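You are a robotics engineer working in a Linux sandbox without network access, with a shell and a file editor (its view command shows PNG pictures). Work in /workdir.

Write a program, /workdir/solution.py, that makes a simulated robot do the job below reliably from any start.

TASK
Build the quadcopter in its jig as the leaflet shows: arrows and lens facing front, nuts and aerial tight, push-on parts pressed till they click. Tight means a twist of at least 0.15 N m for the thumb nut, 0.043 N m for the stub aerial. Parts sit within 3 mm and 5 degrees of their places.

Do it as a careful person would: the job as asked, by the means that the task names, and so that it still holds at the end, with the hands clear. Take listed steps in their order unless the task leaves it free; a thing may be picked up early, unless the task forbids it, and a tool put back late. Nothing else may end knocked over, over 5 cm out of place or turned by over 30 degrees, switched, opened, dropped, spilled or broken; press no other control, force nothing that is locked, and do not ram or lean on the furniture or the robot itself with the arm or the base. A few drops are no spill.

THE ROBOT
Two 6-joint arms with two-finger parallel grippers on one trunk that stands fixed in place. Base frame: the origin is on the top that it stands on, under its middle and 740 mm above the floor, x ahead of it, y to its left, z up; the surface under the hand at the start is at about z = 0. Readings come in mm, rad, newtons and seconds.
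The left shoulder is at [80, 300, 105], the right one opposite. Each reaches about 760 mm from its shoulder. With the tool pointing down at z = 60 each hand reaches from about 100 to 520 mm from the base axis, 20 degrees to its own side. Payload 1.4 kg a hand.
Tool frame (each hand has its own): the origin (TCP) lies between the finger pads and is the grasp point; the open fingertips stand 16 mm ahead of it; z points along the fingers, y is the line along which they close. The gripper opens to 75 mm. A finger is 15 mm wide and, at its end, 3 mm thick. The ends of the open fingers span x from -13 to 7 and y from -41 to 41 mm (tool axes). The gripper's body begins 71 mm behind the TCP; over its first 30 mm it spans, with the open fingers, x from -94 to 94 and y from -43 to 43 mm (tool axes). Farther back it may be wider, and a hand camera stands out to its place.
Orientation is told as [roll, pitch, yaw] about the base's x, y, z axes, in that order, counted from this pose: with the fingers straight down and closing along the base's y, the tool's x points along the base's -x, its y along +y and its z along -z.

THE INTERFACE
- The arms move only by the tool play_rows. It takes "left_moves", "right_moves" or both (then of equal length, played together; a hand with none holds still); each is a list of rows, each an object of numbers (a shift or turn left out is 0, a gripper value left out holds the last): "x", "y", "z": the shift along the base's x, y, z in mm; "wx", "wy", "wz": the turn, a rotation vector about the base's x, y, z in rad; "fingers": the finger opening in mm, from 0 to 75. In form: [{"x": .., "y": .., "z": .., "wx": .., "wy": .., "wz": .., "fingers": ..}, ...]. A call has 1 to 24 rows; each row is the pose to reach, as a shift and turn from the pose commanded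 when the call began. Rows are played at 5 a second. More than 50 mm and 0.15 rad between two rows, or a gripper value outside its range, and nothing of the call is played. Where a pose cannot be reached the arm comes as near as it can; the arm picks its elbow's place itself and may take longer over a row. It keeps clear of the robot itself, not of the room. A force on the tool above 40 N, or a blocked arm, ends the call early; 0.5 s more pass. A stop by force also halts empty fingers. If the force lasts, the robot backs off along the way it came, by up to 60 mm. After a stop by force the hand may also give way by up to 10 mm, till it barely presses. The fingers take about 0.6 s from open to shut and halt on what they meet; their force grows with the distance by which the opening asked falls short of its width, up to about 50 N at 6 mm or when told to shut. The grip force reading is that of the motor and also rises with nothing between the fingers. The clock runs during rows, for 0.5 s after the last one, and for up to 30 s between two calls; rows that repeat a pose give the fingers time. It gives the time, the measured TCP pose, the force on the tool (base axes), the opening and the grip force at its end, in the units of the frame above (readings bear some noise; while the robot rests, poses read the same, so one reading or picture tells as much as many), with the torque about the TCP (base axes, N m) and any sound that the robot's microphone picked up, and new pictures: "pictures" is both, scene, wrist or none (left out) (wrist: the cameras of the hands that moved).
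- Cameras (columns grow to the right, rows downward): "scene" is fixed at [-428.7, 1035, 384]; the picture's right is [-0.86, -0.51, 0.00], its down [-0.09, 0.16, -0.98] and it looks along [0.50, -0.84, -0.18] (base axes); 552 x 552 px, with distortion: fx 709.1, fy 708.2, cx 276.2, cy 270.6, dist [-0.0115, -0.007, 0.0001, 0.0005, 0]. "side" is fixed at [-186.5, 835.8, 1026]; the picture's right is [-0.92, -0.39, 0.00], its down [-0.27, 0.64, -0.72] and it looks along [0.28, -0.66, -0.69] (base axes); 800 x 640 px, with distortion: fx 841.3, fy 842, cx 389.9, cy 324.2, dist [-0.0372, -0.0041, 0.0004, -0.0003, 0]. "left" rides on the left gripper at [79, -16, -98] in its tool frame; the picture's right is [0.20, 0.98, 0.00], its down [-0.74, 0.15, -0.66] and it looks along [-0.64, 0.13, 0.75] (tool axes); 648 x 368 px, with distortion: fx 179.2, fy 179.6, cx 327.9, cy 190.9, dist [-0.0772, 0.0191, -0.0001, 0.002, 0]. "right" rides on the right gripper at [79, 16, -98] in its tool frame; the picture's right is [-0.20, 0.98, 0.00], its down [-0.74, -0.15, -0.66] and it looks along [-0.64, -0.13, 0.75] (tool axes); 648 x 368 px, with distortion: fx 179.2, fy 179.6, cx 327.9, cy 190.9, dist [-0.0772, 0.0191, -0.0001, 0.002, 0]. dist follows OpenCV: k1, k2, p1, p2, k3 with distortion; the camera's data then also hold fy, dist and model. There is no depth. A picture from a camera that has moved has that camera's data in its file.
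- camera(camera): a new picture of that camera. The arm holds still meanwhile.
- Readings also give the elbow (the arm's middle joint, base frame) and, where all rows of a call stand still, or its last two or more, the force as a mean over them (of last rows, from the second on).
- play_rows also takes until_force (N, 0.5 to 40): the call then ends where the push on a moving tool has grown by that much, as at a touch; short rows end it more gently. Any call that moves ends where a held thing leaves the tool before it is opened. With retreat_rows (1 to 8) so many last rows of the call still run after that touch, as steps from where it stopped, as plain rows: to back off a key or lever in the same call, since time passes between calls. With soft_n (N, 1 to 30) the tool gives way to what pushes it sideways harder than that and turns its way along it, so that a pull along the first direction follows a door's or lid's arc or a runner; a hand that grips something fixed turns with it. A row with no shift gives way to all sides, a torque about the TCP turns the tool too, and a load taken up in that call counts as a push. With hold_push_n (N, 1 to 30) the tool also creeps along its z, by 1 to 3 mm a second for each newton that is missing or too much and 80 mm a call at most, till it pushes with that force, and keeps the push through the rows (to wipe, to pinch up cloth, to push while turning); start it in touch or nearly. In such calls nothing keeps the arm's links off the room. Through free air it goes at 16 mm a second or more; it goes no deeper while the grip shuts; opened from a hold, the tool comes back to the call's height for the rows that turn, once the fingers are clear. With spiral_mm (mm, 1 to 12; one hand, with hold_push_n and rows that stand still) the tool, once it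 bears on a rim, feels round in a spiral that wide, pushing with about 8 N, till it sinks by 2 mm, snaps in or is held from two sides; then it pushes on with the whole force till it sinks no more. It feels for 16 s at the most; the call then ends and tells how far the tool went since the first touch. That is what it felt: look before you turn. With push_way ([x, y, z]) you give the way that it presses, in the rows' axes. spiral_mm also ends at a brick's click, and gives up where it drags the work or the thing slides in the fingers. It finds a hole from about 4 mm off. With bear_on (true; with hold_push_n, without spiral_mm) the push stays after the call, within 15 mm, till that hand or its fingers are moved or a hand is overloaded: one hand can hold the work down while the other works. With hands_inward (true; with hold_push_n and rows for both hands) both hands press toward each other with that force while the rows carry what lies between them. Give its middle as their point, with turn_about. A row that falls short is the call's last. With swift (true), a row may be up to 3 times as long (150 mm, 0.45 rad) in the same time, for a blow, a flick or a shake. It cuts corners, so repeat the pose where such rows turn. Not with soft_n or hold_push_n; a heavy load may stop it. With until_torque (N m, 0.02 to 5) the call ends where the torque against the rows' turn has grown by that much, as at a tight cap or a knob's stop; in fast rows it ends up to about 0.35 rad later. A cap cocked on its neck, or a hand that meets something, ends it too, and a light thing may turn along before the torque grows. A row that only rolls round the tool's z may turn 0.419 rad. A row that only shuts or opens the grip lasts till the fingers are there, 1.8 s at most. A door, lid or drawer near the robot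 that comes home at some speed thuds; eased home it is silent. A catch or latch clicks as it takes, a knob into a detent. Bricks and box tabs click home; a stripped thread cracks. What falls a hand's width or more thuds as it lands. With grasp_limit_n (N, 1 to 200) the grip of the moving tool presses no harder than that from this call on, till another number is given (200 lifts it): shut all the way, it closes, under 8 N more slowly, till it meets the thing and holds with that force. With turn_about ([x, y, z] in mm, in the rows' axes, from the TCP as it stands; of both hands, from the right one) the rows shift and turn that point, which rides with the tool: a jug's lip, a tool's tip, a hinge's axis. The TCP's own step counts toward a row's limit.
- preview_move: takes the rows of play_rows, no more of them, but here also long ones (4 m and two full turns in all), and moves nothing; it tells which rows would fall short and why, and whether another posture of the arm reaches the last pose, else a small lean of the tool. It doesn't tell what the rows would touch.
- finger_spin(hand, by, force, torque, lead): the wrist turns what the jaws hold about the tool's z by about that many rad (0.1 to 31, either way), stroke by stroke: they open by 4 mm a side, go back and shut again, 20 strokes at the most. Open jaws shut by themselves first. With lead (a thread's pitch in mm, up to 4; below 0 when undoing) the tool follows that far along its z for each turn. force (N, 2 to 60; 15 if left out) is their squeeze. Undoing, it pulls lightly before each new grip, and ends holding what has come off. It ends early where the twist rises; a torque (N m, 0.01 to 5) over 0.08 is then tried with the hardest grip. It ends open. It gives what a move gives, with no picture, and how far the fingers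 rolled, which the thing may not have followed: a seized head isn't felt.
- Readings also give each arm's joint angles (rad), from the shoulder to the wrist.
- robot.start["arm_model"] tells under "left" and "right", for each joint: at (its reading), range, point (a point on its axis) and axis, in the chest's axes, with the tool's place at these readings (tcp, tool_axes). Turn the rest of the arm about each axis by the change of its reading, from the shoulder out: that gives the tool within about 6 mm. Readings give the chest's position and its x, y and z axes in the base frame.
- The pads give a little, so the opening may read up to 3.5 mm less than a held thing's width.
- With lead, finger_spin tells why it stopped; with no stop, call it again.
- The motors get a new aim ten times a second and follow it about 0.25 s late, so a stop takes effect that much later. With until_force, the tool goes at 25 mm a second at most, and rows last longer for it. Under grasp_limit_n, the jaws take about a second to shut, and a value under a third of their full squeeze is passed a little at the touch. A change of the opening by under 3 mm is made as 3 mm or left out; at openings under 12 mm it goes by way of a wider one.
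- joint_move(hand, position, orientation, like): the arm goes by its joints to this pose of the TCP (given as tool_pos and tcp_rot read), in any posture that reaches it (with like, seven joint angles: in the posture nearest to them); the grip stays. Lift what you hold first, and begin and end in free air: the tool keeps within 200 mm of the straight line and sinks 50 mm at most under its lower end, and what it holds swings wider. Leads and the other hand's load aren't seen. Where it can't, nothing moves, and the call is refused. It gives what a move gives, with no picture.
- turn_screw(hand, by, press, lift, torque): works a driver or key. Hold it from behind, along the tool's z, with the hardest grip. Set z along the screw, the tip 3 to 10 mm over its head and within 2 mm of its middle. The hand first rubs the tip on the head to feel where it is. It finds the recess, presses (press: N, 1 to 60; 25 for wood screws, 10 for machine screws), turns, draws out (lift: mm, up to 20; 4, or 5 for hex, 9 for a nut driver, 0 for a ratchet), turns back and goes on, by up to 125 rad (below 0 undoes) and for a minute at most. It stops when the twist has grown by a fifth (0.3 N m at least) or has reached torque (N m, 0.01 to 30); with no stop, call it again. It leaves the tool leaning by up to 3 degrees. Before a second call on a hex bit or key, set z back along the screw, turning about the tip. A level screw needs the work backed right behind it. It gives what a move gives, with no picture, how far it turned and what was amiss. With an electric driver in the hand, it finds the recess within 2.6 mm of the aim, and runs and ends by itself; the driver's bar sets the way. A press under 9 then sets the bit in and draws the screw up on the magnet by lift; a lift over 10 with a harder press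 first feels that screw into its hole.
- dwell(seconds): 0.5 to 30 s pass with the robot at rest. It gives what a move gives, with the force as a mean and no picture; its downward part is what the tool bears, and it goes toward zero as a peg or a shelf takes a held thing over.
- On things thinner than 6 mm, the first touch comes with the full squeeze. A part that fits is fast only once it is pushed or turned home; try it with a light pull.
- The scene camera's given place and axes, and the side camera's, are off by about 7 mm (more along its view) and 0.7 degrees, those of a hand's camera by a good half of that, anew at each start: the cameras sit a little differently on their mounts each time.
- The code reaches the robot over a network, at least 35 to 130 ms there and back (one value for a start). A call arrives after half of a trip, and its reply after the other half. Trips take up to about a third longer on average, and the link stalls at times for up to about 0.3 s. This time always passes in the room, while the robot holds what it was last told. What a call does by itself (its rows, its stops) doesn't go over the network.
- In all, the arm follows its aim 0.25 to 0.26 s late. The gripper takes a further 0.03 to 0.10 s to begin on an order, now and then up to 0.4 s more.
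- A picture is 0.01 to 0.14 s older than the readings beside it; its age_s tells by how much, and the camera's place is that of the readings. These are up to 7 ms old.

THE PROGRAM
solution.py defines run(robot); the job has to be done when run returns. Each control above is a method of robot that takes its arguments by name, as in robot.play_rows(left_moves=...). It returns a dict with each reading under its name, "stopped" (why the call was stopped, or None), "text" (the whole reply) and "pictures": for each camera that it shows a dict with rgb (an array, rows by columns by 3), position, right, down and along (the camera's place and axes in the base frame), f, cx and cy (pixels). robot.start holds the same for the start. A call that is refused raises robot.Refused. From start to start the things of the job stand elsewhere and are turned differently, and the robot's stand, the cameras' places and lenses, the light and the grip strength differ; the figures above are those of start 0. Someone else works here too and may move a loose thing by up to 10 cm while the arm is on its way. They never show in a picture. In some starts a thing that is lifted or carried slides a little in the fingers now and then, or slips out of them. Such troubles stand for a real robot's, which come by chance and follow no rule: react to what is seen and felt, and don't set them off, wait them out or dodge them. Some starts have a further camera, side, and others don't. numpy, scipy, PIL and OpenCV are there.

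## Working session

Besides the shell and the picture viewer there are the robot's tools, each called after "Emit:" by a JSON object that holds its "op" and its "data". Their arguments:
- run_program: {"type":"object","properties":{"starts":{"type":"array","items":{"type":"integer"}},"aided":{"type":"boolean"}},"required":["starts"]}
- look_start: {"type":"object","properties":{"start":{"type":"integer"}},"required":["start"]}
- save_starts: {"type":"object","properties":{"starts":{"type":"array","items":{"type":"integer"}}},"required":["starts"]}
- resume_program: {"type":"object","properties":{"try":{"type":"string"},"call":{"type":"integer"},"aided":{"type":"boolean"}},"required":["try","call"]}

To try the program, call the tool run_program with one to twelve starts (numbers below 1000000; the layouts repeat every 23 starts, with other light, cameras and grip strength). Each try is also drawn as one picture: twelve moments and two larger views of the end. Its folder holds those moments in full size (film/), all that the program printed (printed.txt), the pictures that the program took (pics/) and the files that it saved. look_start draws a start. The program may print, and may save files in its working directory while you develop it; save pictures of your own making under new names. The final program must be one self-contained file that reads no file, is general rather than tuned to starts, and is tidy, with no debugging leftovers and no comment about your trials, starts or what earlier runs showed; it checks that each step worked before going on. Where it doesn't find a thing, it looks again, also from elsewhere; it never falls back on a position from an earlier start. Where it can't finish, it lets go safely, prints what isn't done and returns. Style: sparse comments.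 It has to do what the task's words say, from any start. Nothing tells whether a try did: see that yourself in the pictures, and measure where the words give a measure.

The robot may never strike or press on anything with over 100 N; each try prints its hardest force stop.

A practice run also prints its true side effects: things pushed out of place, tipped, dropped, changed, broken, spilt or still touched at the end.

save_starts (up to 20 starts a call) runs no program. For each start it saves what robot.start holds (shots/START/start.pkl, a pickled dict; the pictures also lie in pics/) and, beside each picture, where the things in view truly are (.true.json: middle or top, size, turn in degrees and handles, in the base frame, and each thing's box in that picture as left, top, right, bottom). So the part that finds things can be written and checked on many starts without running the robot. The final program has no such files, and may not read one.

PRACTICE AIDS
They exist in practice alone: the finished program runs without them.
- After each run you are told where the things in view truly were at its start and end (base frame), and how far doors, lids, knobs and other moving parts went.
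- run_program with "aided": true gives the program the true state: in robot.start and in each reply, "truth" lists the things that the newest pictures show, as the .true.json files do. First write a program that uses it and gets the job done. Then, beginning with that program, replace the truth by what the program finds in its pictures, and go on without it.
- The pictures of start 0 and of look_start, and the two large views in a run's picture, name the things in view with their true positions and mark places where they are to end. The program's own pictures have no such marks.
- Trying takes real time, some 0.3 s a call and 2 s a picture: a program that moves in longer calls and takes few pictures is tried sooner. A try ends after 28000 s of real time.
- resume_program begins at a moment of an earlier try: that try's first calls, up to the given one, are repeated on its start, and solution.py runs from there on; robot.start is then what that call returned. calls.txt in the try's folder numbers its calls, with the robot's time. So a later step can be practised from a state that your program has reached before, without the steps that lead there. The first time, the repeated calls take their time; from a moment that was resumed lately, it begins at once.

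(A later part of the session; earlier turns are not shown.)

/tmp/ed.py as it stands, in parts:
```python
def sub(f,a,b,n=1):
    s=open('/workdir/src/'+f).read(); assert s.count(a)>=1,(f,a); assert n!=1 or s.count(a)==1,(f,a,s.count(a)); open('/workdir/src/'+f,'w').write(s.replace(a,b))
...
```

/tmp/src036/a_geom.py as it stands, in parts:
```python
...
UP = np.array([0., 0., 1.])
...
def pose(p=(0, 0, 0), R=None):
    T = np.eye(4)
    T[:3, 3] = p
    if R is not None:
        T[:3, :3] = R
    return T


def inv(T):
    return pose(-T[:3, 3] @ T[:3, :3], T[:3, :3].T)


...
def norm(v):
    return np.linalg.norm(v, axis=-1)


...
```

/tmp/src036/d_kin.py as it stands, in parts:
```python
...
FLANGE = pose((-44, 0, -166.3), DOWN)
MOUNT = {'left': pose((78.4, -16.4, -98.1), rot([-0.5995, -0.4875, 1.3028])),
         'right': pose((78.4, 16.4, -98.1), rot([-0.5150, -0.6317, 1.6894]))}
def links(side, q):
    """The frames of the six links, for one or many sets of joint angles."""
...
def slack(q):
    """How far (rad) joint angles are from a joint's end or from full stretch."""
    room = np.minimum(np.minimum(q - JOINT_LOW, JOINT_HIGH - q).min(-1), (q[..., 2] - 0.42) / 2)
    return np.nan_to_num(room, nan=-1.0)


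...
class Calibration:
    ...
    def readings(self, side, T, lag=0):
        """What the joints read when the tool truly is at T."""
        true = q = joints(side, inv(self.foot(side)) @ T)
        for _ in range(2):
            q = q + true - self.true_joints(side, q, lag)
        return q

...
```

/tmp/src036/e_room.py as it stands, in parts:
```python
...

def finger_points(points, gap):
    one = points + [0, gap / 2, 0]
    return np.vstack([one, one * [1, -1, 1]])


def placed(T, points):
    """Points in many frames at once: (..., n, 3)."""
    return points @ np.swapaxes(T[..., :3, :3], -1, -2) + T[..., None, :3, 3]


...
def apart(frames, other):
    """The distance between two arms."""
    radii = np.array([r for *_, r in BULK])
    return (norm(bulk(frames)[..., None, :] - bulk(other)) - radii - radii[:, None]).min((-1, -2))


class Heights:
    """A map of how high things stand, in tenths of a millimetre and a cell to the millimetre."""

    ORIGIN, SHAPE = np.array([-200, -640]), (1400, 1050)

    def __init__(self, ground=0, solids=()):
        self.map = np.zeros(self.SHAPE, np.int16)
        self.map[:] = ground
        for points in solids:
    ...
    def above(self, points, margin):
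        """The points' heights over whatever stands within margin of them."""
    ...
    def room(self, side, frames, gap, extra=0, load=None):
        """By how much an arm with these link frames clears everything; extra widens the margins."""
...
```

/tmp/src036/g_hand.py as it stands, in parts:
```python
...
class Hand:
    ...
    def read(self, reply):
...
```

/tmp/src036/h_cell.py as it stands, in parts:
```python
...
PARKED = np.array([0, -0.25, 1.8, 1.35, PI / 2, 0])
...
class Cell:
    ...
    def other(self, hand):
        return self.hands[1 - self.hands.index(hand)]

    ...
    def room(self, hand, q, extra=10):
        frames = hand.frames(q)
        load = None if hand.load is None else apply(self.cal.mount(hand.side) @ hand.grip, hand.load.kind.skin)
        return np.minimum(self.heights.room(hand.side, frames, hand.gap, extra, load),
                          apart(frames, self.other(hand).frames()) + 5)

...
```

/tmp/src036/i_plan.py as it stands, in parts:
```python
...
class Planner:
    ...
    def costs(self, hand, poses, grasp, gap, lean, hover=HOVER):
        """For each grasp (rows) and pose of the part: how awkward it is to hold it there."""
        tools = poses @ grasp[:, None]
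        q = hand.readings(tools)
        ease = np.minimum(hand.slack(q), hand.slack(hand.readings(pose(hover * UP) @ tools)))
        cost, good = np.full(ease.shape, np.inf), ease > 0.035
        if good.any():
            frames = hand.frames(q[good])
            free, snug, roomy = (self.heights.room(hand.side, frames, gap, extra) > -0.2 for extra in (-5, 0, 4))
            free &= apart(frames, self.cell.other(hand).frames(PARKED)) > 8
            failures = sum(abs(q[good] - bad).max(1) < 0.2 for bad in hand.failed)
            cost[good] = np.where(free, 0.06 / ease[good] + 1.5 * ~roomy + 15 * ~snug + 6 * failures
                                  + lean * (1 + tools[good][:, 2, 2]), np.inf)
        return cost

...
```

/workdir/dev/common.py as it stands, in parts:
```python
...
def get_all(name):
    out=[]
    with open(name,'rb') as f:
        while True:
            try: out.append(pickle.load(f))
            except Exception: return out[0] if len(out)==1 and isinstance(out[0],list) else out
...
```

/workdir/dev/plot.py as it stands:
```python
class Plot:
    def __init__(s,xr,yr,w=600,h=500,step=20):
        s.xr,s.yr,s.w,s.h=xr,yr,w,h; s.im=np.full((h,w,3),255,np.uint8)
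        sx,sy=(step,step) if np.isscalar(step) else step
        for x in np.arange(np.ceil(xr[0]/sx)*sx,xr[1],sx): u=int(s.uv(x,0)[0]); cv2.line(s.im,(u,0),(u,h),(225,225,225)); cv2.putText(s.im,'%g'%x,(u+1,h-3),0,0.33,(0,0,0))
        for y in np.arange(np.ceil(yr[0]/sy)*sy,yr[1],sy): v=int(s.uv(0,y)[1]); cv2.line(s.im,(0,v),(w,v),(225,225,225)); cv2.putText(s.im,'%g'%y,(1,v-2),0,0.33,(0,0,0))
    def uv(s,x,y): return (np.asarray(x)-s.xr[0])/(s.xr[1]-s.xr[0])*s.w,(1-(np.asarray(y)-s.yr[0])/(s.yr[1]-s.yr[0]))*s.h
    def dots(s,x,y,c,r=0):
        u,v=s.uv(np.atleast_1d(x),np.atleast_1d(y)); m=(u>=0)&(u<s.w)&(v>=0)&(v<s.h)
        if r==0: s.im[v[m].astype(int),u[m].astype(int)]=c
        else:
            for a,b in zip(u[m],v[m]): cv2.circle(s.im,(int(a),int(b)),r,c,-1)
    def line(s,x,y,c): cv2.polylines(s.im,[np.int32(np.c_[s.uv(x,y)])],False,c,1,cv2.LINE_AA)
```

```bash
cd /workdir && cat src/b_vision.py
```

```text
# ---------------------------------------------------------------- shape models

class Solid:
    """A convex piece of a model. Its colour is that of an upward face when the table looks like TABLE."""

    def __init__(self, points, colour, trust=1.0):
        self.points = np.array(points, float)
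        self.colour, self.trust = np.array(colour, float), trust

    def moved(self, T):
        return Solid(apply(T, self.points), self.colour, self.trust)


def box(x, y, z, colour, trust=1.0):
    return Solid(list(itertools.product(x, y, z)), colour, trust)


def slab(outline, z, colour, trust=1.0):
    return Solid([(x, y, h) for x, y in outline for h in z], colour, trust)


def lathe(profile, colour, at=(0, 0), trust=1.0, sides=None):
    """A convex body of revolution; profile lists (radius, height)."""
    widest = max(r for r, _ in profile)
    n = sides or (12 if widest < 4.2 else 20 if widest < 9.2 else 32)
    a = np.arange(n) * 2 * PI / n
    grow = 1 if sides else 1 + (PI / n) ** 2 / 3
    return Solid([(at[0] + r * grow * c, at[1] + r * grow * s, z) for r, z in profile
                  for c, s in zip(np.cos(a), np.sin(a))], colour, trust)


def rod(r, z, colour, at=(0, 0), trust=1.0):
    return lathe([(r, z[0]), (r, z[1])], colour, at, trust)


def spot(r, z, colour, at=(0, 0), trust=1.0):
    return rod(r, (z - 0.06, z + 0.06), colour, at, trust)


def skin(solids, spacing):
    """Points over the surfaces of convex solids."""
    points = []
    for s in solids:
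        for tri in s.points[ConvexHull(s.points).simplices]:
            n = int(norm(tri - tri[[1, 2, 0]]).max() / spacing * 2) + 1
            points += [np.array([(i, j, n - i - j) for i in range(n + 1) for j in range(n + 1 - i)]) / n @ tri]
    points = np.vstack(points)
    corners = np.vstack([s.points for s in solids if len(s.points) < 12] + [points[:1]])
    return np.vstack([corners, points[np.unique((points / spacing).round(), axis=0, return_index=True)[1]]])


class Model:
    """Solids, with sample points along their edges."""

    def __init__(self, solids, spacing=2.0):
        self.solids = solids
        self.corners = np.vstack([s.points for s in solids])
        self.planes, samples, base = [], [], 0
        for k, s in enumerate(solids):
            hull = ConvexHull(s.points)
            eq = hull.equations
            self.planes.append(eq[np.unique(eq.round(5), axis=0, return_index=True)[1]])
            for f, (tri, around) in enumerate(zip(hull.simplices, hull.neighbors)):
                for c, g in enumerate(around):
                    i, j = tri[c - 1], tri[c - 2]
                    length = norm(s.points[i] - s.points[j])
                    if g < f or eq[f, :3] @ eq[g, :3] > 0.9999 or length < 0.5 or not s.trust:
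                        continue
                    n = max(1, round(length / spacing))
                    samples += [(k, base + i, base + j, (m + 0.5) / n, length / n, *eq[f, :3], *eq[g, :3])
                                for m in range(n)]
            base += len(s.points)
        samples = np.array(samples).reshape(-1, 11)
        self.owner, self.first, self.second = samples[:, :3].astype(int).T
        self.share, self.length = samples[:, 3], samples[:, 4]
        self.face_a, self.face_b = samples[:, 5:8], samples[:, 8:]
        along = self.corners[self.second] - self.corners[self.first]
        self.points = self.corners[self.first] + along * self.share[:, None]
        self.along = unit(along)
        self.sharp = (self.face_a * self.face_b).sum(1) < 0.6
        self.centres = np.array([(s.points.min(0) + s.points.max(0)) / 2 for s in solids])
        self.radii = np.array([norm(s.points - c).max() for s, c in zip(solids, self.centres)])
        self.colours = np.array([s.colour for s in solids])
        self.trust = np.array([s.trust for s in solids])

    def cast(self, eye, rays, depth):
        """For rays that meet the model nearer than depth (which is updated): the solid and its normal."""
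        solid, normal = np.full(len(rays), -1), np.zeros((len(rays), 3))
        to = self.centres - eye
        near = (to ** 2).sum(1)[:, None] - np.maximum(to @ rays.T, 0) ** 2 < self.radii[:, None] ** 2
        for k in np.flatnonzero(near.any(1)):
            idx, eq = np.flatnonzero(near[k]), self.planes[k]
            slope = rays[idx] @ eq[:, :3].T + 1e-12
            t = -(eq[:, :3] @ eye + eq[:, 3]) / slope
            entry = np.where(slope < 0, t, -np.inf)
            face, t_in = entry.argmax(1), entry.max(1)
            hit = (t_in > 0) & (t_in < np.where(slope > 0, t, np.inf).min(1)) & (t_in < depth[idx])
            idx = idx[hit]
            depth[idx], solid[idx], normal[idx] = t_in[hit], k, eq[face[hit], :3]
        return solid, normal


class Body:
    """A model at a pose. spread is None for a known pose, else the prior's 6 x 6 covariance."""

    def __init__(self, model, T, spread=None, tracked=True):
        self.model, self.T, self.spread, self.tracked = model, T, spread, tracked
        self.support = 0.0


def spread_of(shift, turn, R=np.eye(3)):
    """Covariance from standard deviations (mm, degrees) along the axes R."""
    S = np.zeros((6, 6))
    S[:3, :3] = R @ np.diag(np.ones(3) * np.square(shift)) @ R.T
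    S[3:, 3:] = R @ np.diag(np.ones(3) * np.square(np.multiply(turn, DEG))) @ R.T
    return S


# ---------------------------------------------------------------- pictures

TABLE, NEXT_BENCH = np.array([135., 143., 160.]), np.array([172., 160., 140.])
UNSHADE = np.eye(3) - 0.65 * np.outer(unit(TABLE), unit(TABLE))
Layers = collections.namedtuple('Layers', 'image tones bare')


def tones(rgb):
    """Brightness and two colour ratios, on a logarithmic scale."""
    log = np.log(np.maximum(rgb, 0) + 12)
    return np.stack([log.mean(-1), log[..., 0] - log[..., 1], log[..., 2] - log[..., 1]], -1)


class Exposure:
    """A picture, with the gains by colour and by place that give the table its usual colour."""

    def __init__(self, raw, gain=1.0, light=np.ones((2, 2))):
        self.raw, self.gain, self.light = raw, np.float32(gain), np.float32(light)


@functools.lru_cache(4)
def develop(exposure):
    image = exposure.raw * exposure.gain / cv2.resize(exposure.light, exposure.raw.shape[1::-1])[..., None]
    tone = tones(cv2.GaussianBlur(image, (0, 0), 0.7))
    d = tone - np.float32(tones(TABLE))
    unlike = (d[..., 0] / np.where(d[..., 0] > 0, 0.14, 0.2)) ** 2 + (norm(d[..., 1:]) / 0.04) ** 2
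    return Layers(image, tone, np.float32(np.exp(-0.5 * unlike)))


class View:
    """A picture with its camera's pose T.

    riders are the models that move with the camera. brink is the table's left edge: its normal and distance.
    """

    brink = (0, 1, np.inf)

    def __init__(self, picture, T):
        self.T, self.spread, self.riders = T, None, []
        self.focal = np.array([picture['f'], picture.get('fy', picture['f'])])
        self.centre = np.array([picture['cx'], picture['cy']])
        self.dist = np.array(picture.get('dist', np.zeros(5)), float)
        self.exposure = Exposure(np.array(picture['rgb'], np.uint8))
        self.size = np.array(self.exposure.raw.shape[1::-1])

    def layers(self):
        return develop(self.exposure)

    def pixels(self, local):
        z = np.maximum(local[..., 2], 1e-3)
        x, y = np.clip(local[..., 0] / z, -4, 4), np.clip(local[..., 1] / z, -4, 4)
        k1, k2, p1, p2, k3 = self.dist
        r2 = x * x + y * y
        g = 1 + r2 * (k1 + r2 * (k2 + r2 * k3))
        return np.stack([x * g + 2 * p1 * x * y + p2 * (r2 + 2 * x * x),
                         y * g + 2 * p2 * x * y + p1 * (r2 + 2 * y * y)], -1) * self.focal + self.centre

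    def project(self, points):
        return self.pixels((points - self.T[:3, 3]) @ self.T[:3, :3])

    def rays(self, uv):
        K = np.array([[self.focal[0], 0, self.centre[0]], [0, self.focal[1], self.centre[1]], [0, 0, 1]])
        flat = cv2.undistortPointsIter(np.array(uv, float).reshape(-1, 1, 2), K, self.dist, None, None,
                                       (cv2.TERM_CRITERIA_COUNT, 20, 0)).reshape(-1, 2)
        return unit(np.c_[flat, np.ones(len(flat))]) @ self.T[:3, :3].T

    def on_plane(self, uv, z):
        rays = self.rays(uv)
        return self.T[:3, 3] + rays * ((z - self.T[2, 3]) / np.minimum(rays[:, 2], -0.02))[:, None]

    def inside(self, uv, border=3):
        return ((uv > border) & (uv < self.size - 1 - border)).all(-1)

    def sample(self, uv, layer='image'):
        image = getattr(self.layers(), layer)
        flat = np.asarray(uv, np.float32).reshape(-1, 2)
        grid = np.zeros((len(flat) // 512 + 1, 512, 2), np.float32)
        grid.reshape(-1, 2)[:len(flat)] = flat
        got = cv2.remap(image, grid, None, cv2.INTER_LINEAR, borderMode=cv2.BORDER_REPLICATE)
        return got.reshape(-1, *image.shape[2:])[:len(flat)].reshape(*uv.shape[:-1], *image.shape[2:])

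    def with_riders(self, bodies):
        return bodies + [Body(m, self.T @ T, tracked=False) for m, T in self.riders]

    def trace(self, bodies, rays):
        """Per ray: the body and solid that it meets (-1: none), the distance and the expected colour."""
        depth = np.full(len(rays), 1e5)
        which, solid = np.full(len(rays), -1), np.full(len(rays), -1)
        ground = self.T[:2, 3] - rays[:, :2] * self.T[2, 3] / np.minimum(rays[:, 2:], -0.02)
        colour = np.where((ground @ self.brink[:2] > self.brink[2])[:, None], NEXT_BENCH, TABLE)
        for b, body in enumerate(bodies):
            R = body.T[:3, :3]
            s, normal = body.model.cast((self.T[:3, 3] - body.T[:3, 3]) @ R, rays @ R, depth)
            hit = s >= 0
            which[hit], solid[hit] = b, s[hit]
            shade = 0.58 + 0.42 * np.maximum(normal[hit] @ R[2], -0.3)
            colour[hit] = body.model.colours[s[hit]] * shade[:, None]
        return which, solid, depth, colour


class Edges:
    """The edge points of the tracked bodies that a view should show."""

    def __init__(self, view, bodies):
        eye, found = view.T[:3, 3], []
        for b, body in enumerate(bodies):
            if not body.tracked:
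                continue
            m = body.model
            to_eye = (eye - body.T[:3, 3]) @ body.T[:3, :3] - m.points
            a, c = (to_eye * m.face_a).sum(1) > 0, (to_eye * m.face_b).sum(1) > 0
            idx = np.flatnonzero((a != c) | (a & m.sharp))
            found.append(np.c_[np.full(len(idx), b), idx, m.owner[idx], m.points[idx], apply(body.T, m.points[idx]),
                               m.along[idx] @ body.T[:3, :3].T, m.length[idx], m.trust[m.owner[idx]]])
        rows = np.vstack(found)
        rows = rows[view.inside(view.project(rows[:, 6:9]), 4)]
        body, index, owner = rows[:, :3].astype(int).T
        world, along = rows[:, 6:9], rows[:, 9:12]
        uv = view.project(world)
        tangent = (view.project(world + 0.1 * along) - uv) * 10
        normal = unit(tangent) @ np.array([[0., 1.], [-1., 0.]])
        distance = norm(world - eye)
        side = unit(np.cross(world - eye, along))
        side *= np.sign(((view.project(world + 0.1 * side) - uv) * normal).sum(1))[:, None]
        side *= 0.7 * distance[:, None] / view.focal[0]
        rays = unit(np.vstack([world - side, world + side]) - eye)
        which, solid, depth, colour = (a.reshape(2, len(uv), *a.shape[1:])
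                                       for a in view.trace(view.with_riders(bodies), rays))
        own = (which == body) & (solid == owner)
        covered = ~own & (depth < distance - 2.5)
        change = colour[1] - colour[0]
        keep = own.any(0) & ~covered.any(0) & (norm(change) > 22)
        self.body, self.index, self.local = body[keep], index[keep], rows[keep, 3:6]
        self.uv, self.normal, self.change = uv[keep], normal[keep], change[keep]
        self.sides, self.behind = colour[:, keep], which[:, keep]
        self.weight = (np.minimum(norm(tangent) * rows[:, 12], 4) / 3 * rows[:, 13])[keep]

    def response(self, view, uv):
        """How much the picture looks like each edge at the given pixels (n, k, 2): 0 to about 1."""
        n = self.normal[:, None]
        t = n @ np.array([[0., -0.6], [0.6, 0.]])
        before = (view.sample(uv - n + t) + view.sample(uv - n - t)) / 2
        after = (view.sample(uv + n + t) + view.sample(uv + n - t)) / 2
        step, change = (after - before) @ UNSHADE, self.change @ UNSHADE
        rise = (step * unit(change)[:, None]).sum(-1)
        match = np.maximum(rise, 0) / (norm(step) + 1)
        return rise, match ** 2 * np.tanh(np.maximum(rise, 0) / (0.3 * norm(change)[:, None] + 2.5))

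    def search(self, view, reach):
        """Finds each edge along its normal, within reach pixels."""
        offsets = np.arange(-reach - 0.5, reach + 0.6, 0.5)
        rise, score = self.response(view, self.uv[:, None] + offsets[:, None] * self.normal[:, None])
        peak = (rise[:, 1:-1] >= rise[:, :-2]) & (rise[:, 1:-1] > rise[:, 2:])
        k = (score[:, 1:-1] * peak * np.exp(-0.7 * (offsets[1:-1] / reach) ** 2)).argmax(1)
        n = np.arange(len(k))
        lo, mid, hi = rise[n, k], rise[n, k + 1], rise[n, k + 2]
        self.offset = offsets[k + 1] + 0.25 * np.clip((hi - lo) / np.maximum(2 * mid - lo - hi, 1e-3), -1, 1)
        self.score = score[n, k + 1] * peak[n, k]
        self.seen = self.uv + self.offset[:, None] * self.normal

    def best_shift(self, view, reach, mask=None):
        """The shift of the whole outline in the picture that suits it best."""
        mask = np.ones(len(self.uv), bool) if mask is None else mask
        steps = np.arange(-reach, reach + 0.1, 1.0 if reach < 9 else 1.5)
        shifts = np.array(list(itertools.product(steps, steps)))
        some = self.subset(np.flatnonzero(mask)[::max(1, mask.sum() // 350)])
        total = some.weight @ some.response(view, some.uv[:, None] + shifts)[1] / max(some.weight.sum(), 1e-6)
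        k = (total * np.exp(-0.15 * (norm(shifts) / reach) ** 2)).argmax()
        return shifts[k], total[k]

    def subset(self, idx):
        part = object.__new__(Edges)
        part.uv, part.normal, part.change, part.weight = (self.uv[idx], self.normal[idx], self.change[idx],
                                                          self.weight[idx])
        return part

    def residuals(self, view, bodies):
        """Edge distances in pixels, with the world points and the distances' slopes by them."""
        Ts = np.array([b.T for b in bodies])[self.body]
        world = np.einsum('nij,nj->ni', Ts[:, :3, :3], self.local) + Ts[:, :3, 3]
        uv = view.project(world[:, None] + np.vstack([np.zeros(3), 0.05 * np.eye(3)]))
        slope = ((uv[:, 1:] - uv[:, :1]) * self.normal[:, None]).sum(-1) / 0.05
        return ((self.seen - uv[:, 0]) * self.normal).sum(1), world, slope


EDGE_NOISE = 1.0


def fit(views, bodies, reaches=(5, 3, 2), coarse=0):
    """Moves the views and bodies that have a spread until the models' edges lie on the pictures' edges.

    Leaves in each body the share of its outline that was found (support) and its length in pixels (extent),
    and in each free item its covariance (doubt).
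    """
    free = [item for item in views + bodies if item.spread is not None]
    slot = {id(item): slice(6 * k, 6 * k + 6) for k, item in enumerate(free)}
    priors = [(item.T, np.linalg.inv(item.spread)) for item in free]
    H = np.eye(6 * len(free))
    for stage, reach in enumerate(((0,) if coarse else ()) + tuple(reaches)):
        edges = [Edges(view, bodies) for view in views]
        for view, e in zip(views, edges):
            if not reach:
                e.seen, e.score = e.uv.copy(), np.ones(len(e.uv))
                for b in np.unique(e.body):
                    if view.spread is not None or bodies[b].spread is not None:
                        e.seen[e.body == b] += e.best_shift(view, coarse, e.body == b)[0]
            elif len(e.uv):
                e.search(view, reach)
            else:
                e.seen, e.score = e.uv, np.zeros(0)
        for it in range(4 if free else 0):
            H, g = np.zeros((6 * len(free),) * 2), np.zeros(6 * len(free))
            for item, (T0, info) in zip(free, priors):
                s = slot[id(item)]
                H[s, s] += info
                g[s] += info @ gap_between(T0, item.T)
            for view, e in zip(views, edges):
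                r, world, slope = e.residuals(view, bodies)
                J = np.zeros((len(r), len(g)))
                if view.spread is not None:
                    J[:, slot[id(view)]] = -np.c_[slope, np.cross(world - view.T[:3, 3], slope)]
                for b, body in enumerate(bodies):
                    if body.spread is not None:
                        m = e.body == b
                        J[m, slot[id(body)]] = np.c_[slope[m], np.cross(world[m] - body.T[:3, 3], slope[m])]
                soft = max(reach * (0.6, 0.4, 0.3, 0.25)[it], 0.5) if reach else 30
                w = e.weight * e.score / (1 + (r / soft) ** 2) ** 2 / EDGE_NOISE ** 2
                if not reach:
                    w *= 0.1
                H += J.T @ (J * w[:, None])
                g += J.T @ (w * r)
            step = np.linalg.solve(H, g)
            for item in free:
                item.T = nudged(item.T, step[slot[id(item)]])
    doubt = np.linalg.inv(H)
    for item in free:
        item.doubt = doubt[slot[id(item)], slot[id(item)]]
    found, extent = np.zeros(len(bodies)), np.zeros(len(bodies))
    for view, e in zip(views, edges):
        e.miss = e.residuals(view, bodies)[0]
        np.add.at(found, e.body, e.weight * np.minimum(e.score * 1.5, 1) * np.exp(-0.5 * (e.miss / 0.8) ** 2))
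        np.add.at(extent, e.body, e.weight)
    for body, f, n in zip(bodies, found, extent):
        body.support, body.extent = f / max(n, 1e-6), 3 * n
    return edges
```

```bash
cd /workdir && cat /tmp/pv2.py; echo ------; cat /tmp/ed.py; echo -----; cat /tmp/p.py; echo ----; cat /tmp/mk2.sh; echo ----; cat dev/full.py dev/mk.sh; cat /tmp/s.sh
```

```text
exec(open('/tmp/pv.py').read().split("if __name__")[0])
Q=[];Sg=[];Md=[]
for s,m,q,r in D:
    x=re.findall(r'\(row (\d+): ([^;]*)',r); n=int(x[0][0])-1 if x else len(q)
    hit=bool(x) and 'body' in x[0][1]
    if n<6: continue
    for k in (n-3,n-1,n,n+1) if hit else (n-1,):
        if 5<=k<len(q): Q.append(mirror(s,q[k])); Sg.append((n-0.5-k)*10 if hit else 3); Md.append(m)
Q=np.array(Q);Sg=np.array(Sg);Md=np.array(Md)
def frames_of(q):
    f=links('left',q); return f,f[:,-1]@FLANGE,np.linalg.inv(f[:,1]),np.linalg.inv(f[:,0])
def sbox(P,c,h):
    return norm(np.maximum(abs(P-c)-abs(h),0))
def clear(x,FT,K):
    f,T,I1,I0=FT; S=x[:4*K].reshape(K,4); y=x[4*K:].reshape(-1,7)
    P=np.concatenate([placed(T,S[:K-2,:3]),placed(f[:,3],S[K-2:,:3])],1); r=S[:,3]
    L1=P@np.swapaxes(I1[:,:3,:3],1,2)+I1[:,None,:3,3]; L0=P@np.swapaxes(I0[:,:3,:3],1,2)+I0[:,None,:3,3]
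    return np.stack([sbox(X,b[:3],b[3:6])-b[6] for X,b in zip((P,P,P,P,L1,L1,L0),y)],-1)-r[None,:,None]
S0=np.array([(0,38,5,8),(0,-38,5,8),(-60,45,-52,15),(-60,-45,-52,15),(-10,0,-100,45),(-60,0,-100,40),(70,-16,-105,25),(0,50,-55,15),(0,-50,-55,15),(-44,0,-170,40),(0,0,0,40),(45,0,-60,40)],float); K=len(S0)
x0=np.r_[S0.ravel(), 55,300,0,20,80,10,35,  60,300,0,1,1,70,55,  0,0,0,1,1,20,55,  0,0,0,1,1,400,25,  0,0,0,1,15,1,45,  0,0,132,1,5,132,30, 10,0,85,5,10,10,40]
FT=frames_of(Q)
x=x0
for soft in (6,2):
  def res(x):
    d=clear(x,FT,K).reshape(len(Q),-1); m=d.min(1); c=m-soft*np.log(np.exp(-(d-m[:,None])/soft).sum(1))+soft*0.5; return np.r_[np.minimum(np.sign(Sg)*c-0.45*abs(Sg),0),0.15*(x-x0)]
  r=least_squares(res,x,loss='soft_l1',f_scale=4,max_nfev=25); x=r.x
print(x[:4*K].reshape(K,4).round(),x[4*K:].reshape(-1,7).round())
d=clear(x,frames_of(QB),K); m=d.min((1,2)); print(np.percentile(m[M],[1,5,25,50,75,90,95,99]).round(1),np.percentile(m[~M],[1,5,25,50,75,90,95,99]).round(1)); print(np.percentile(clear(x,frames_of(QF),K).min((1,2)),[1,5,25]).round(1))
print(np.bincount(d.reshape(len(d),-1).argmin(1),minlength=7*K).reshape(K,7))
for i in np.argsort(-m)[:8]: print(m[i].round(),QB[i],forward('left',QB[i])[:3,3].round(),B[i][0],B[i][3])
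np.save('/tmp/pvx.npy',x)
------
def sub(f,a,b,n=1):
    s=open('/workdir/src/'+f).read(); assert s.count(a)>=1,(f,a); assert n!=1 or s.count(a)==1,(f,a,s.count(a)); open('/workdir/src/'+f,'w').write(s.replace(a,b))
def cut(f,a,b,new):
    s=open('/workdir/src/'+f).read(); assert s.count(a)==1,(f,a,s.count(a)); i=s.index(a); j=len(s) if b is None else s.index(b,i+1); open('/workdir/src/'+f,'w').write(s[:i]+new+s[j:])
-----
exec(open('dev/lib.py').read())
import time
def cell_for(s):
    if s<8: c=load_layout(s)
    else:
        f=glob.glob('runs/02[12]_start%d/ck_*_stock.pkl'%s)[0]; c=load_state(f,None)
        for h in c.hands: h.q=h.aim=PARKED
    return c
if __name__=='__main__':
  for s in map(int,sys.argv[1:]):
    c=cell_for(s); out=[]; t0=time.time()
    for k,(kind,T,host) in enumerate(STEPS):
        goal=c.jig.T@T; legs=[]
        for it in range(5):
            if not any(p.kind is kind and p.state=='loose' for p in c.parts): leg=None; p=None; break
            leg,p=best_leg(c,kind,goal)
            if leg is None: break
            legs.append('%s%d/%d'%(leg.hand.side[0]+('~%.1f~'%leg.hold.penalty if leg.hold.penalty else ''),*[round(np.arccos(min(1,-(X@leg.grasp)[2,2]))/DEG) for X in (leg.source,leg.target)]))
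            p.T,p.rest=leg.target,leg.rest
            if leg.last: break
            c.remap()
        if leg is None: out.append('**%s NONE %s**'%(kind.name,None if p is None else (p.middle()[:2].round(),p.rest)))
        else: out.append('>'.join(legs))
        if p is not None: p.T,p.state=goal,'fitted'
        c.remap()
    print(s,'%.0fs'%(time.time()-t0),' '.join(out),flush=True)
----
#!/bin/bash
cd /workdir; export MOCK=1
(timeout 570 python -u dev/mock.py $1 $2 $3 > /tmp/m1.txt 2>&1 & timeout 570 python -u dev/mock.py $4 $5 $6 > /tmp/m2.txt 2>&1; wait)
for f in /tmp/m1.txt /tmp/m2.txt; do echo "--- $f"; grep -v '^\(jig\|held\|hover\|closed\|lined\|lowered\| stroke\|goal\|fitted\|down\|left\|measured\| push\|##\|Trying\|==\|rss\)' $f | cut -c1-150 | uniq -c | head -${N:-30}; done
----
_do_step=Job.do_step
def _ds(self,step):
    try: return _do_step(self,step)
    except GiveUp as e:
        print('!!!! GIVEUP',e)
        if any(h.load for h in self.cell.hands) or len(self.done)<5 or 'MOCK' in os.environ: raise
        return Part(step.kind,self.goal(step))
Job.do_step=_ds
def finish_run(job):
    try:
        if job.cell.jig is None:
            job.cell.take_stock(); print('missing',[k.name for k in KINDS if job.cell.missing(k)]); checkpoint(job)
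        job.build(); job.look_over()
        print('ALL DONE',job.doubts)
    except BaseException: traceback.print_exc(file=sys.stdout)
    try: job.finish()
    except BaseException: traceback.print_exc(file=sys.stdout)
    print('END t %.0f cpu %.0f rss %d'%(job.cell.hands[0].robot.t,time.process_time(),rss()))
def run(robot):
    quiet(); robot=Counted(robot); robot.cap=3800
    finish_run(Job(Cell(robot)))
#!/bin/bash
cd /workdir; cat src/[a-y]_*.py dev/common.py "$@" > solution.py; python -m py_compile solution.py
#!/bin/bash
for f in /workdir/runs/$1_*/log.txt; do echo "--- $(basename $(dirname $f)) $(grep -c '^== ' $f) legs"; grep '^\(Trying\|While\|!!!!\|ALL\|END\|missing\|clearing\|CLICK\|sol\.\|[A-Za-z]*Error\|Stopping\|Not done\|The quad\)' $f | cut -c1-130 | uniq -c | head -${N:-14}; done
```

```bash
cd /workdir && cat dev/common.py; echo ------; cat dev/lib.py; echo -----; cat /tmp/ay.py; ls runs | tail -30; nproc; free -g
```

```text
import pickle,time,os,sys,traceback,types,glob,resource
np.set_printoptions(precision=2,suppress=True,linewidth=170)
SOL=types.ModuleType('sol'); sys.modules['sol']=SOL
for _n,_v in list(globals().items()):
    if isinstance(_v,type) and _v.__module__==__name__ or _n in ('Hold','Leg','Step','Thread'): _v.__module__='sol'; setattr(SOL,_n,_v)
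SHARED={k.name:k for k in KINDS+[JIG]}; SHARED.update({'m '+k.name:k.model for k in KINDS+[JIG]}); SHARED.update(plate=PLATE,stand=STAND); NAME={id(k.model):k.name for k in KINDS+[JIG]}; NAME.update({id(PLATE):'plate',id(STAND):'stand'})
class TimeUp(BaseException): pass
class Counted:
    cap=1e9
    def __init__(s,robot,n=0): s.robot,s.n,s.start,s.Refused=robot,n,robot.start,robot.Refused; s.t=robot.start.get('time_s',0)
    def __getattr__(s,name):
        def call(**k):
            if s.t>s.cap: s.cap=1e9; raise TimeUp()
            r=getattr(s.robot,name)(**k); s.n+=1; s.t=r.get('time_s',s.t); return r
        return call
def save_state(c,robot,tag):
    class P(pickle.Pickler):
        def persistent_id(s,o):
            if o is robot: return 'robot'
            if isinstance(o,Heights) or o is c.top or any(o is h.reply for h in c.hands): return 'none'
            if isinstance(o,(Kind,Model)):
                for n,v in SHARED.items():
                    if v is o: return n
    with open('ck_%d_%s.pkl'%(robot.n,tag),'wb') as f: P(f).dump(c)
def load_state(path,robot):
    class U(pickle.Unpickler):
        def persistent_load(s,n): return robot if n=='robot' else None if n=='none' else SHARED[n]
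    c=U(open(path,'rb')).load(); c.lay_ground()
    for h in c.hands:
        for k,v in dict(failed=[],sounds=[],hold=None).items(): h.__dict__.setdefault(k,v)
    if robot:
        for h in c.hands: h.read(robot.start)
    return c
def resume(robot,folder,n):
    robot=Counted(robot,n); return load_state(glob.glob('/workdir/runs/%s/ck_%d_*.pkl'%(folder,n))[0],robot),robot
def slim(v):
    d={k:x for k,x in v.__dict__.items() if k not in ('exposure','riders','free')}
    d['gain'],d['light']=v.exposure.gain,np.float16(v.exposure.light[::2,::2]); return d
def put(name,x):
    if not os.environ.get('NOPUT'):
        with open(name,'ab') as f: pickle.dump(x,f)
def get_all(name):
    out=[]
    with open(name,'rb') as f:
        while True:
            try: out.append(pickle.load(f))
            except Exception: return out[0] if len(out)==1 and isinstance(out[0],list) else out
def dump_views(views):
    for v in views: put('views.pkl',slim(v))
NOTES=[0]; CURRENT=[None,None]
def note(tag,*a):
    out=[tag]
    hs=[x for x in a if isinstance(x,Hand)]
    if hs and CURRENT[0] and tag.strip() in ('lowered','stroke','push','stirred') and 'truth' in hs[0].reply: a=a+('TRUE',tr(hs[0],CURRENT[0],CURRENT[1]))
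    for x in a:
        if isinstance(x,View):
            put('notes.pkl',(tag,slim(x),[(NAME.get(id(b.model),'plate'),b.T) for b in a if isinstance(b,Body)])); out.append('#%d'%NOTES[0]); NOTES[0]+=1
        elif isinstance(x,Body): out.append('sup %.2f ext %d'%(x.support,x.extent)+(' match %.2f shown %.2f'%(x.match,x.shown) if hasattr(x,'match') else ''))
        elif isinstance(x,Hand): out.append('gap %.1f F %s'%(x.gap,x.force.round(1)))
        elif isinstance(x,np.ndarray) and x.shape==(6,) and abs(x[3:]).max()<0.2 and (x<0).any(): out.append(str(np.r_[x[:3],x[3:]/DEG].round(1)))
        else: out.append(str(x))
    print(*out)
def best_leg(c,kind,goal):
    plans=[Planner(c,p,goal) for p in c.parts if p.kind is kind and p.state=='loose']
    for P in sorted(plans,key=lambda P:getattr(P.best_leg(),'cost',99)):
        leg=P.first_leg()
        if leg: break
    return leg,P.part
def said(h):
    t=h.reply['text'].split('\n'); return ' | '.join(l for l in t if not l.startswith(('left_','right_','chest','time_s','left joints','right joints')))
def quiet(): sys.stdout=open('log.txt','w',1)
_play=Hand.play
def _logged(self,aims,fingers=None,look=False,**how):
    a0,q0,r=self.aim,self.q,'raised'
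    try: r=_play(self,aims,fingers,look,**how); return r
    finally:
        R=self.reply
        put('plays.pkl',dict(side=self.side,a0=a0,q0=q0,aims=np.array(aims),q=self.q,how=how,stopped=r,force=self.force,torque=np.array(R[self.side+'_torque']),t=R['time_s'],n=getattr(self.robot,'n',0),said=said(self),fingers=fingers,gap=self.gap))
Hand.play=_logged
_picture=Hand.picture
def _pic(self):
    v=_picture(self); v.call=getattr(self.robot,'n',0); v.hash=int(v.exposure.raw[::3,::3].sum()); return v
Hand.picture=_pic
def tr(h,name,near):
    L=[t for t in h.reply.get('truth',[]) if name in t['name']]
    L.sort(key=lambda t:norm(np.array(t['centre'][:2])-near[:2]))
    return [L[0][k] for k in ('centre','yaw','tilt')] if L else None
def jac(side,q):
    fr=links(side,q); T=fr[-1]@FLANGE; ax=joint_axes(fr)
    return np.c_[np.cross(ax,T[:3,3]-fr[:,:3,3])/1000,ax]
def rss(): return resource.getrusage(resource.RUSAGE_SELF).ru_maxrss//1024
def checkpoint(job):
    c=job.cell; r=c.hands[0].robot; c.dev=(job.done,job.fast,job.doubts); save_state(c,r,'s%d'%len(job.done)); print('## step',len(job.done),'call',r.n,'t %.0f cpu %.0f rss %d'%(r.t,time.process_time(),rss()))
def job_of(c):
    job=Job(c)
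    if isinstance(getattr(c,'dev',None),tuple) and len(c.dev)>=2:
        job.done,job.fast=c.dev[0],c.dev[1] or []
        if len(c.dev)>2: job.doubts=c.dev[2]
    return job
_fit_part=Fitter.fit_part
def _fp(self,leg,fussy):
    CURRENT[:]=leg.hand.load.kind.name,leg.target[:3,3]; print('goal',leg.target[:3,3].round(1)); return _fit_part(self,leg,fussy)
Fitter.fit_part=_fp
------
import glob as _g, os as _os
for f in sorted(_g.glob(_os.environ.get('SRC','/workdir/src')+'/[a-y]_*.py'))+['/workdir/dev/tools.py','/workdir/dev/plot.py']: exec(compile(open(f).read(),f,'exec'))
def toolT(e,h): return pose(e[h+'_tool_pos'],Rotation.from_euler('xyz',e[h+'_tcp_rot']).as_matrix()@DOWN)
class NoRobot:
    start=pickle.load(open('/workdir/shots/0/start.pkl','rb'))
def truth(s):
    th={}
    for f in glob.glob(f'/workdir/shots/{s%23}/pics/*.true.json'):
        for x in json.load(open(f))['things']: th[(x['name'],tuple(x['centre']))]=x
    return list(th.values())
def load_layout(s):
    D=pickle.load(open(f'/workdir/dev/layout{s}.pkl','rb')); c=Cell(NoRobot()); c.cal.errors=D['errors']; c.jig=Body(JIG.model,D['jig'])
    c.table,c.table_turn,c.leaflet=D['table']; c.measured=c.surveyed=True
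    K={k.name:k for k in KINDS}; c.parts=[Part(K[n],T,r) for n,r,T in D['parts']]
    for h in c.hands: h.q=h.aim=PARKED
    c.lay_ground(); return c
exec(compile(open('/workdir/dev/common.py').read(),'common','exec'))
_os.environ['NOPUT']='1'
def load_ck(folder,n): return load_state(glob.glob('/workdir/runs/%s/ck_%s*.pkl'%(folder,'%d_'%n if isinstance(n,int) else '*_'+n))[0],None)
def find_pic(folder,d):
    fs=[f for f in sorted(glob.glob('/workdir/runs/%s/pics/*_%s.png'%(folder,d['side'])),key=lambda f:abs(int(os.path.basename(f).split('_')[0])-1.3*d['call']))]
    for f in fs:
        if f not in HASH: HASH[f]=int(cv2.imread(f)[::3,::3].sum())
        if HASH[f]==d['hash']: return cv2.imread(f)[...,::-1].copy()
HASH={}
def view_of(d,folder):
    v=object.__new__(View); d=dict({'gap':75},**d); v.riders=[]
    if 'raw' in d: v.exposure=Exposure(np.uint8(d.pop('raw')))
    else: v.exposure=Exposure(find_pic(folder,d),d.pop('gain'),d.pop('light'))
    v.__dict__.update(d); v.riders=[(gripper_model(round(v.gap)),inv(MOUNT[v.side]))]; return v
class load_notes:
    def __init__(s,folder): s.folder=folder; s.L=get_all('/workdir/runs/%s/notes.pkl'%folder)
    def __len__(s): return len(s.L)
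    def __getitem__(s,k): tag,d,b=s.L[k]; return tag,view_of(d,s.folder),b
def load_views(folder): return [view_of(d,folder) for d in get_all('/workdir/runs/%s/views.pkl'%folder)]
-----
exec(open('dev/lib.py').read())
import re
for F in sys.argv[1:]:
    c=load_ck(F,'s5'); N=load_notes(F); log=open('runs/%s/log.txt'%F).read()
    seg=log[log.index('## step 4 '):log.index('## step 10 ') if '## step 10 ' in log else None]
    print(F)
    for l in seg.split('\n'):
        m=re.match(r'(jig|fitted) #(\d+)',l)
        if l.startswith('## '): print('  ',l[:10])
        if l.startswith('goal'): print('     ',l,np.sign(np.array([float(x) for x in l[6:-1].split()])[:2]-c.jig.T[:2,3]))
        if m:
            tag,v,bs=N[int(m[2])]; v.spread=spread_of(2,0.5); c.place_view(v)
            pl=Body(PLATE,c.jig.T,PLAY_IN_JIG); arms=[Body(ARM.model,c.jig.T@T@inv(ARM_LEAD),spread_of((3,3,.1),(.1,.1,3))) for T in ARM_SEATS]
            bd=Body(BOARD.model,c.jig.T@STEPS[4].seat,PLAY_ON_STUDS); extra=[bd] if '## step 5 ' in seg[:seg.index(l)] or tag=='fitted' else []
            fit([v],[pl,Body(STAND,c.jig.T),*arms,*extra],(6,4,2.5,1.5))
            print('     %-6s'%tag,' '.join('%5.1f'%(wrap(heading(inv(pl.T)@a.T)-heading(T@inv(ARM_LEAD)))/DEG) if a.support>0.35 and a.extent>100 else '    -' for a,T in zip(arms,ARM_SEATS)),' board',(inv(pl.T)@bd.T)[:2,3].round(1),round(heading(inv(pl.T)@bd.T)/DEG,1))
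034_start35
034_start36
034_start37
035_start48
035_start49
035_start50
035_start51
035_start52
035_start55
035_start56
035_start60
035_start61
035_start62
035_start65
035_start68
036_start69
036_start70
036_start71
036_start72
036_start73
036_start74
036_start75
036_start76
036_start77
036_start78
036_start79
036_start80
037_start0
038_start0
039_start0
2
               total        used        free      shared  buff/cache   available
Mem:               3           0           3           0           0           3
Swap:              0           0           0
```

```bash
cd /workdir && cat > /tmp/e1.py <<'EOF'
exec(open('/tmp/ed.py').read())
sub('e_room.py','''

def finger_points(points, gap):''','''
# The robot will not move a hand (balls: middle and radius) into its own parts (rounded boxes: middle, half size and
# radius). These are those of the trunk, the first link and the upper arm.
HAND_BALLS = [(-14, 0, -101, 30), (-53, 0, -100, 33), (-49, 0, -165, 31)]
FINGER_BALLS = [(-3, 0, 0, 13), (-65, 4, -62, 27), (-3, 15, -58, 16)]
OWN_PARTS = [[(59, 299, 18, 4, 75, 25, 36), (49, 300, 0, 2, 0, 70, 46), (-8, 0, 21, 0, 0, 41, 53), (-20, 0, 0, 0, 0, 400, 17)],
             [(14, 0, 93, 9, 1, 3, 40)], [(1, 0, 17, 2, 0, 14, 43), (0, 0, 134, 1, 8, 130, 33)]]


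def finger_points(points, gap):''')
sub('e_room.py','''class Heights:''','''def off_itself(side, q, gap):
    """The distance between a hand and the robot's own parts, by the joints' readings."""
    balls = np.array(HAND_BALLS + [(85, MOUNT[side][1, 3], -110, 17)]
                     + [(x, s * (gap / 2 + y), z, r) for x, y, z, r in FINGER_BALLS for s in (1, -1)])
    frames = links(side, q)
    points = placed(frames[..., -1, :, :] @ FLANGE, balls[:, :3])
    local = [points] + [placed(np.linalg.inv(frames[..., k, :, :]), points) for k in (0, 1)]
    local[0][..., 1] = abs(points[..., 1])
    return np.min([(norm(np.maximum(abs(at - part[:3]) - part[3:6], 0)) - part[6] - balls[:, 3]).min(-1)
                   for at, parts in zip(local, OWN_PARTS) for part in parts], 0)


class Heights:''')
sub('h_cell.py','''        return np.minimum(self.heights.room(hand.side, frames, hand.gap, extra, load),
                          apart(frames, self.other(hand).frames()) + 5)''','''        return np.min([self.heights.room(hand.side, frames, hand.gap, extra, load), apart(frames, self.other(hand).frames()) + 5,
                       off_itself(hand.side, q, hand.gap) + 8 - extra], 0)''')
sub('i_plan.py','''        q = hand.readings(tools)
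        ease = np.minimum(hand.slack(q), hand.slack(hand.readings(pose(hover * UP) @ tools)))''','''        q, above = hand.readings(tools), hand.readings(pose(hover * UP) @ tools)
        ease = np.minimum(hand.slack(q), hand.slack(above))''')
sub('i_plan.py','''            free &= apart(frames, self.cell.other(hand).frames(PARKED)) > 8
''','''            own = np.minimum(off_itself(hand.side, q[good], gap), off_itself(hand.side, above[good], gap))
            free &= (apart(frames, self.cell.other(hand).frames(PARKED)) > 8) & (own > -6)
''')
sub('i_plan.py','''+ 6 * failures
''','''+ 6 * failures
                                  + 5 * (own < 10) + 10 * (own < 3) ''')
sub('i_plan.py','''(own < 3)                                   + lean''','''(own < 3) + lean''')
EOF
python /tmp/e1.py; sed -n '/def costs/,/return cost/p' src/i_plan.py
cat > /tmp/t.py <<'EOF'
exec(open('dev/lib.py').read())
for s,q in [('left',[-0.38,-0.51,2.52,1.18,1.61,0.99]),('left',[0.02,-0.59,2.52,1.3,1.46,-1.75]),('left',[-0.08,-0.29,2.32,1.42,1.65,-0.05]),('left',[0.7,-0.47,2.58,1.22,1.88,-1.05]),('left',[-0.77,-0.56,2.46,1.21,1.27,-1.36]),('right',[1.52,-0.5,2.28,1.38,1.67,-0.17]),('left',PARKED),('right',PARKED)]:
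    print(s,[off_itself(s,np.array(q),g).round(1) for g in (30,50,75)])
# all plays of run 036: end postures
import glob
E=[]
for f in sorted(glob.glob('runs/03[56]_*/plays.pkl')):
    for d in get_all(f):
        m=off_itself(d['side'],d['aims'],d['gap'] if not d['fingers'] else max(d['gap'],*d['fingers'].values())).min()
        E.append((m,'body' in d['said'],f))
m=np.array([e[0] for e in E]); b=np.array([e[1] for e in E])
for lo,hi in [(-99,-10),(-10,-6),(-6,-3),(-3,0),(0,3),(3,6),(6,10),(10,15),(15,25),(25,999)]:
    k=(m>=lo)&(m<hi); print(lo,hi,k.sum(),b[k].sum())
EOF
python /tmp/t.py
```

```text
    def costs(self, hand, poses, grasp, gap, lean, hover=HOVER):
        """For each grasp (rows) and pose of the part: how awkward it is to hold it there."""
        tools = poses @ grasp[:, None]
        q, above = hand.readings(tools), hand.readings(pose(hover * UP) @ tools)
        ease = np.minimum(hand.slack(q), hand.slack(above))
        cost, good = np.full(ease.shape, np.inf), ease > 0.035
        if good.any():
            frames = hand.frames(q[good])
            free, snug, roomy = (self.heights.room(hand.side, frames, gap, extra) > -0.2 for extra in (-5, 0, 4))
            own = np.minimum(off_itself(hand.side, q[good], gap), off_itself(hand.side, above[good], gap))
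            free &= (apart(frames, self.cell.other(hand).frames(PARKED)) > 8) & (own > -6)
            failures = sum(abs(q[good] - bad).max(1) < 0.2 for bad in hand.failed)
            cost[good] = np.where(free, 0.06 / ease[good] + 1.5 * ~roomy + 15 * ~snug + 6 * failures
                                  + 5 * (own < 10) + 10 * (own < 3) + lean * (1 + tools[good][:, 2, 2]), np.inf)
        return cost
left [np.float64(3.5), np.float64(-5.8), np.float64(-16.8)]
left [np.float64(2.0), np.float64(-7.4), np.float64(-18.7)]
left [np.float64(-4.5), np.float64(-4.5), np.float64(-4.5)]
left [np.float64(8.7), np.float64(-0.4), np.float64(-11.2)]
left [np.float64(19.6), np.float64(9.9), np.float64(-2.0)]
right [np.float64(-2.9), np.float64(-2.9), np.float64(-2.9)]
left [np.float64(71.4), np.float64(71.4), np.float64(71.4)]
right [np.float64(71.4), np.float64(71.4), np.float64(71.4)]
-99 -10 7 7
-10 -6 6 6
-6 -3 6 4
-3 0 9 4
0 3 45 11
3 6 51 7
6 10 40 0
10 15 76 0
15 25 194 0
25 999 12966 0
```

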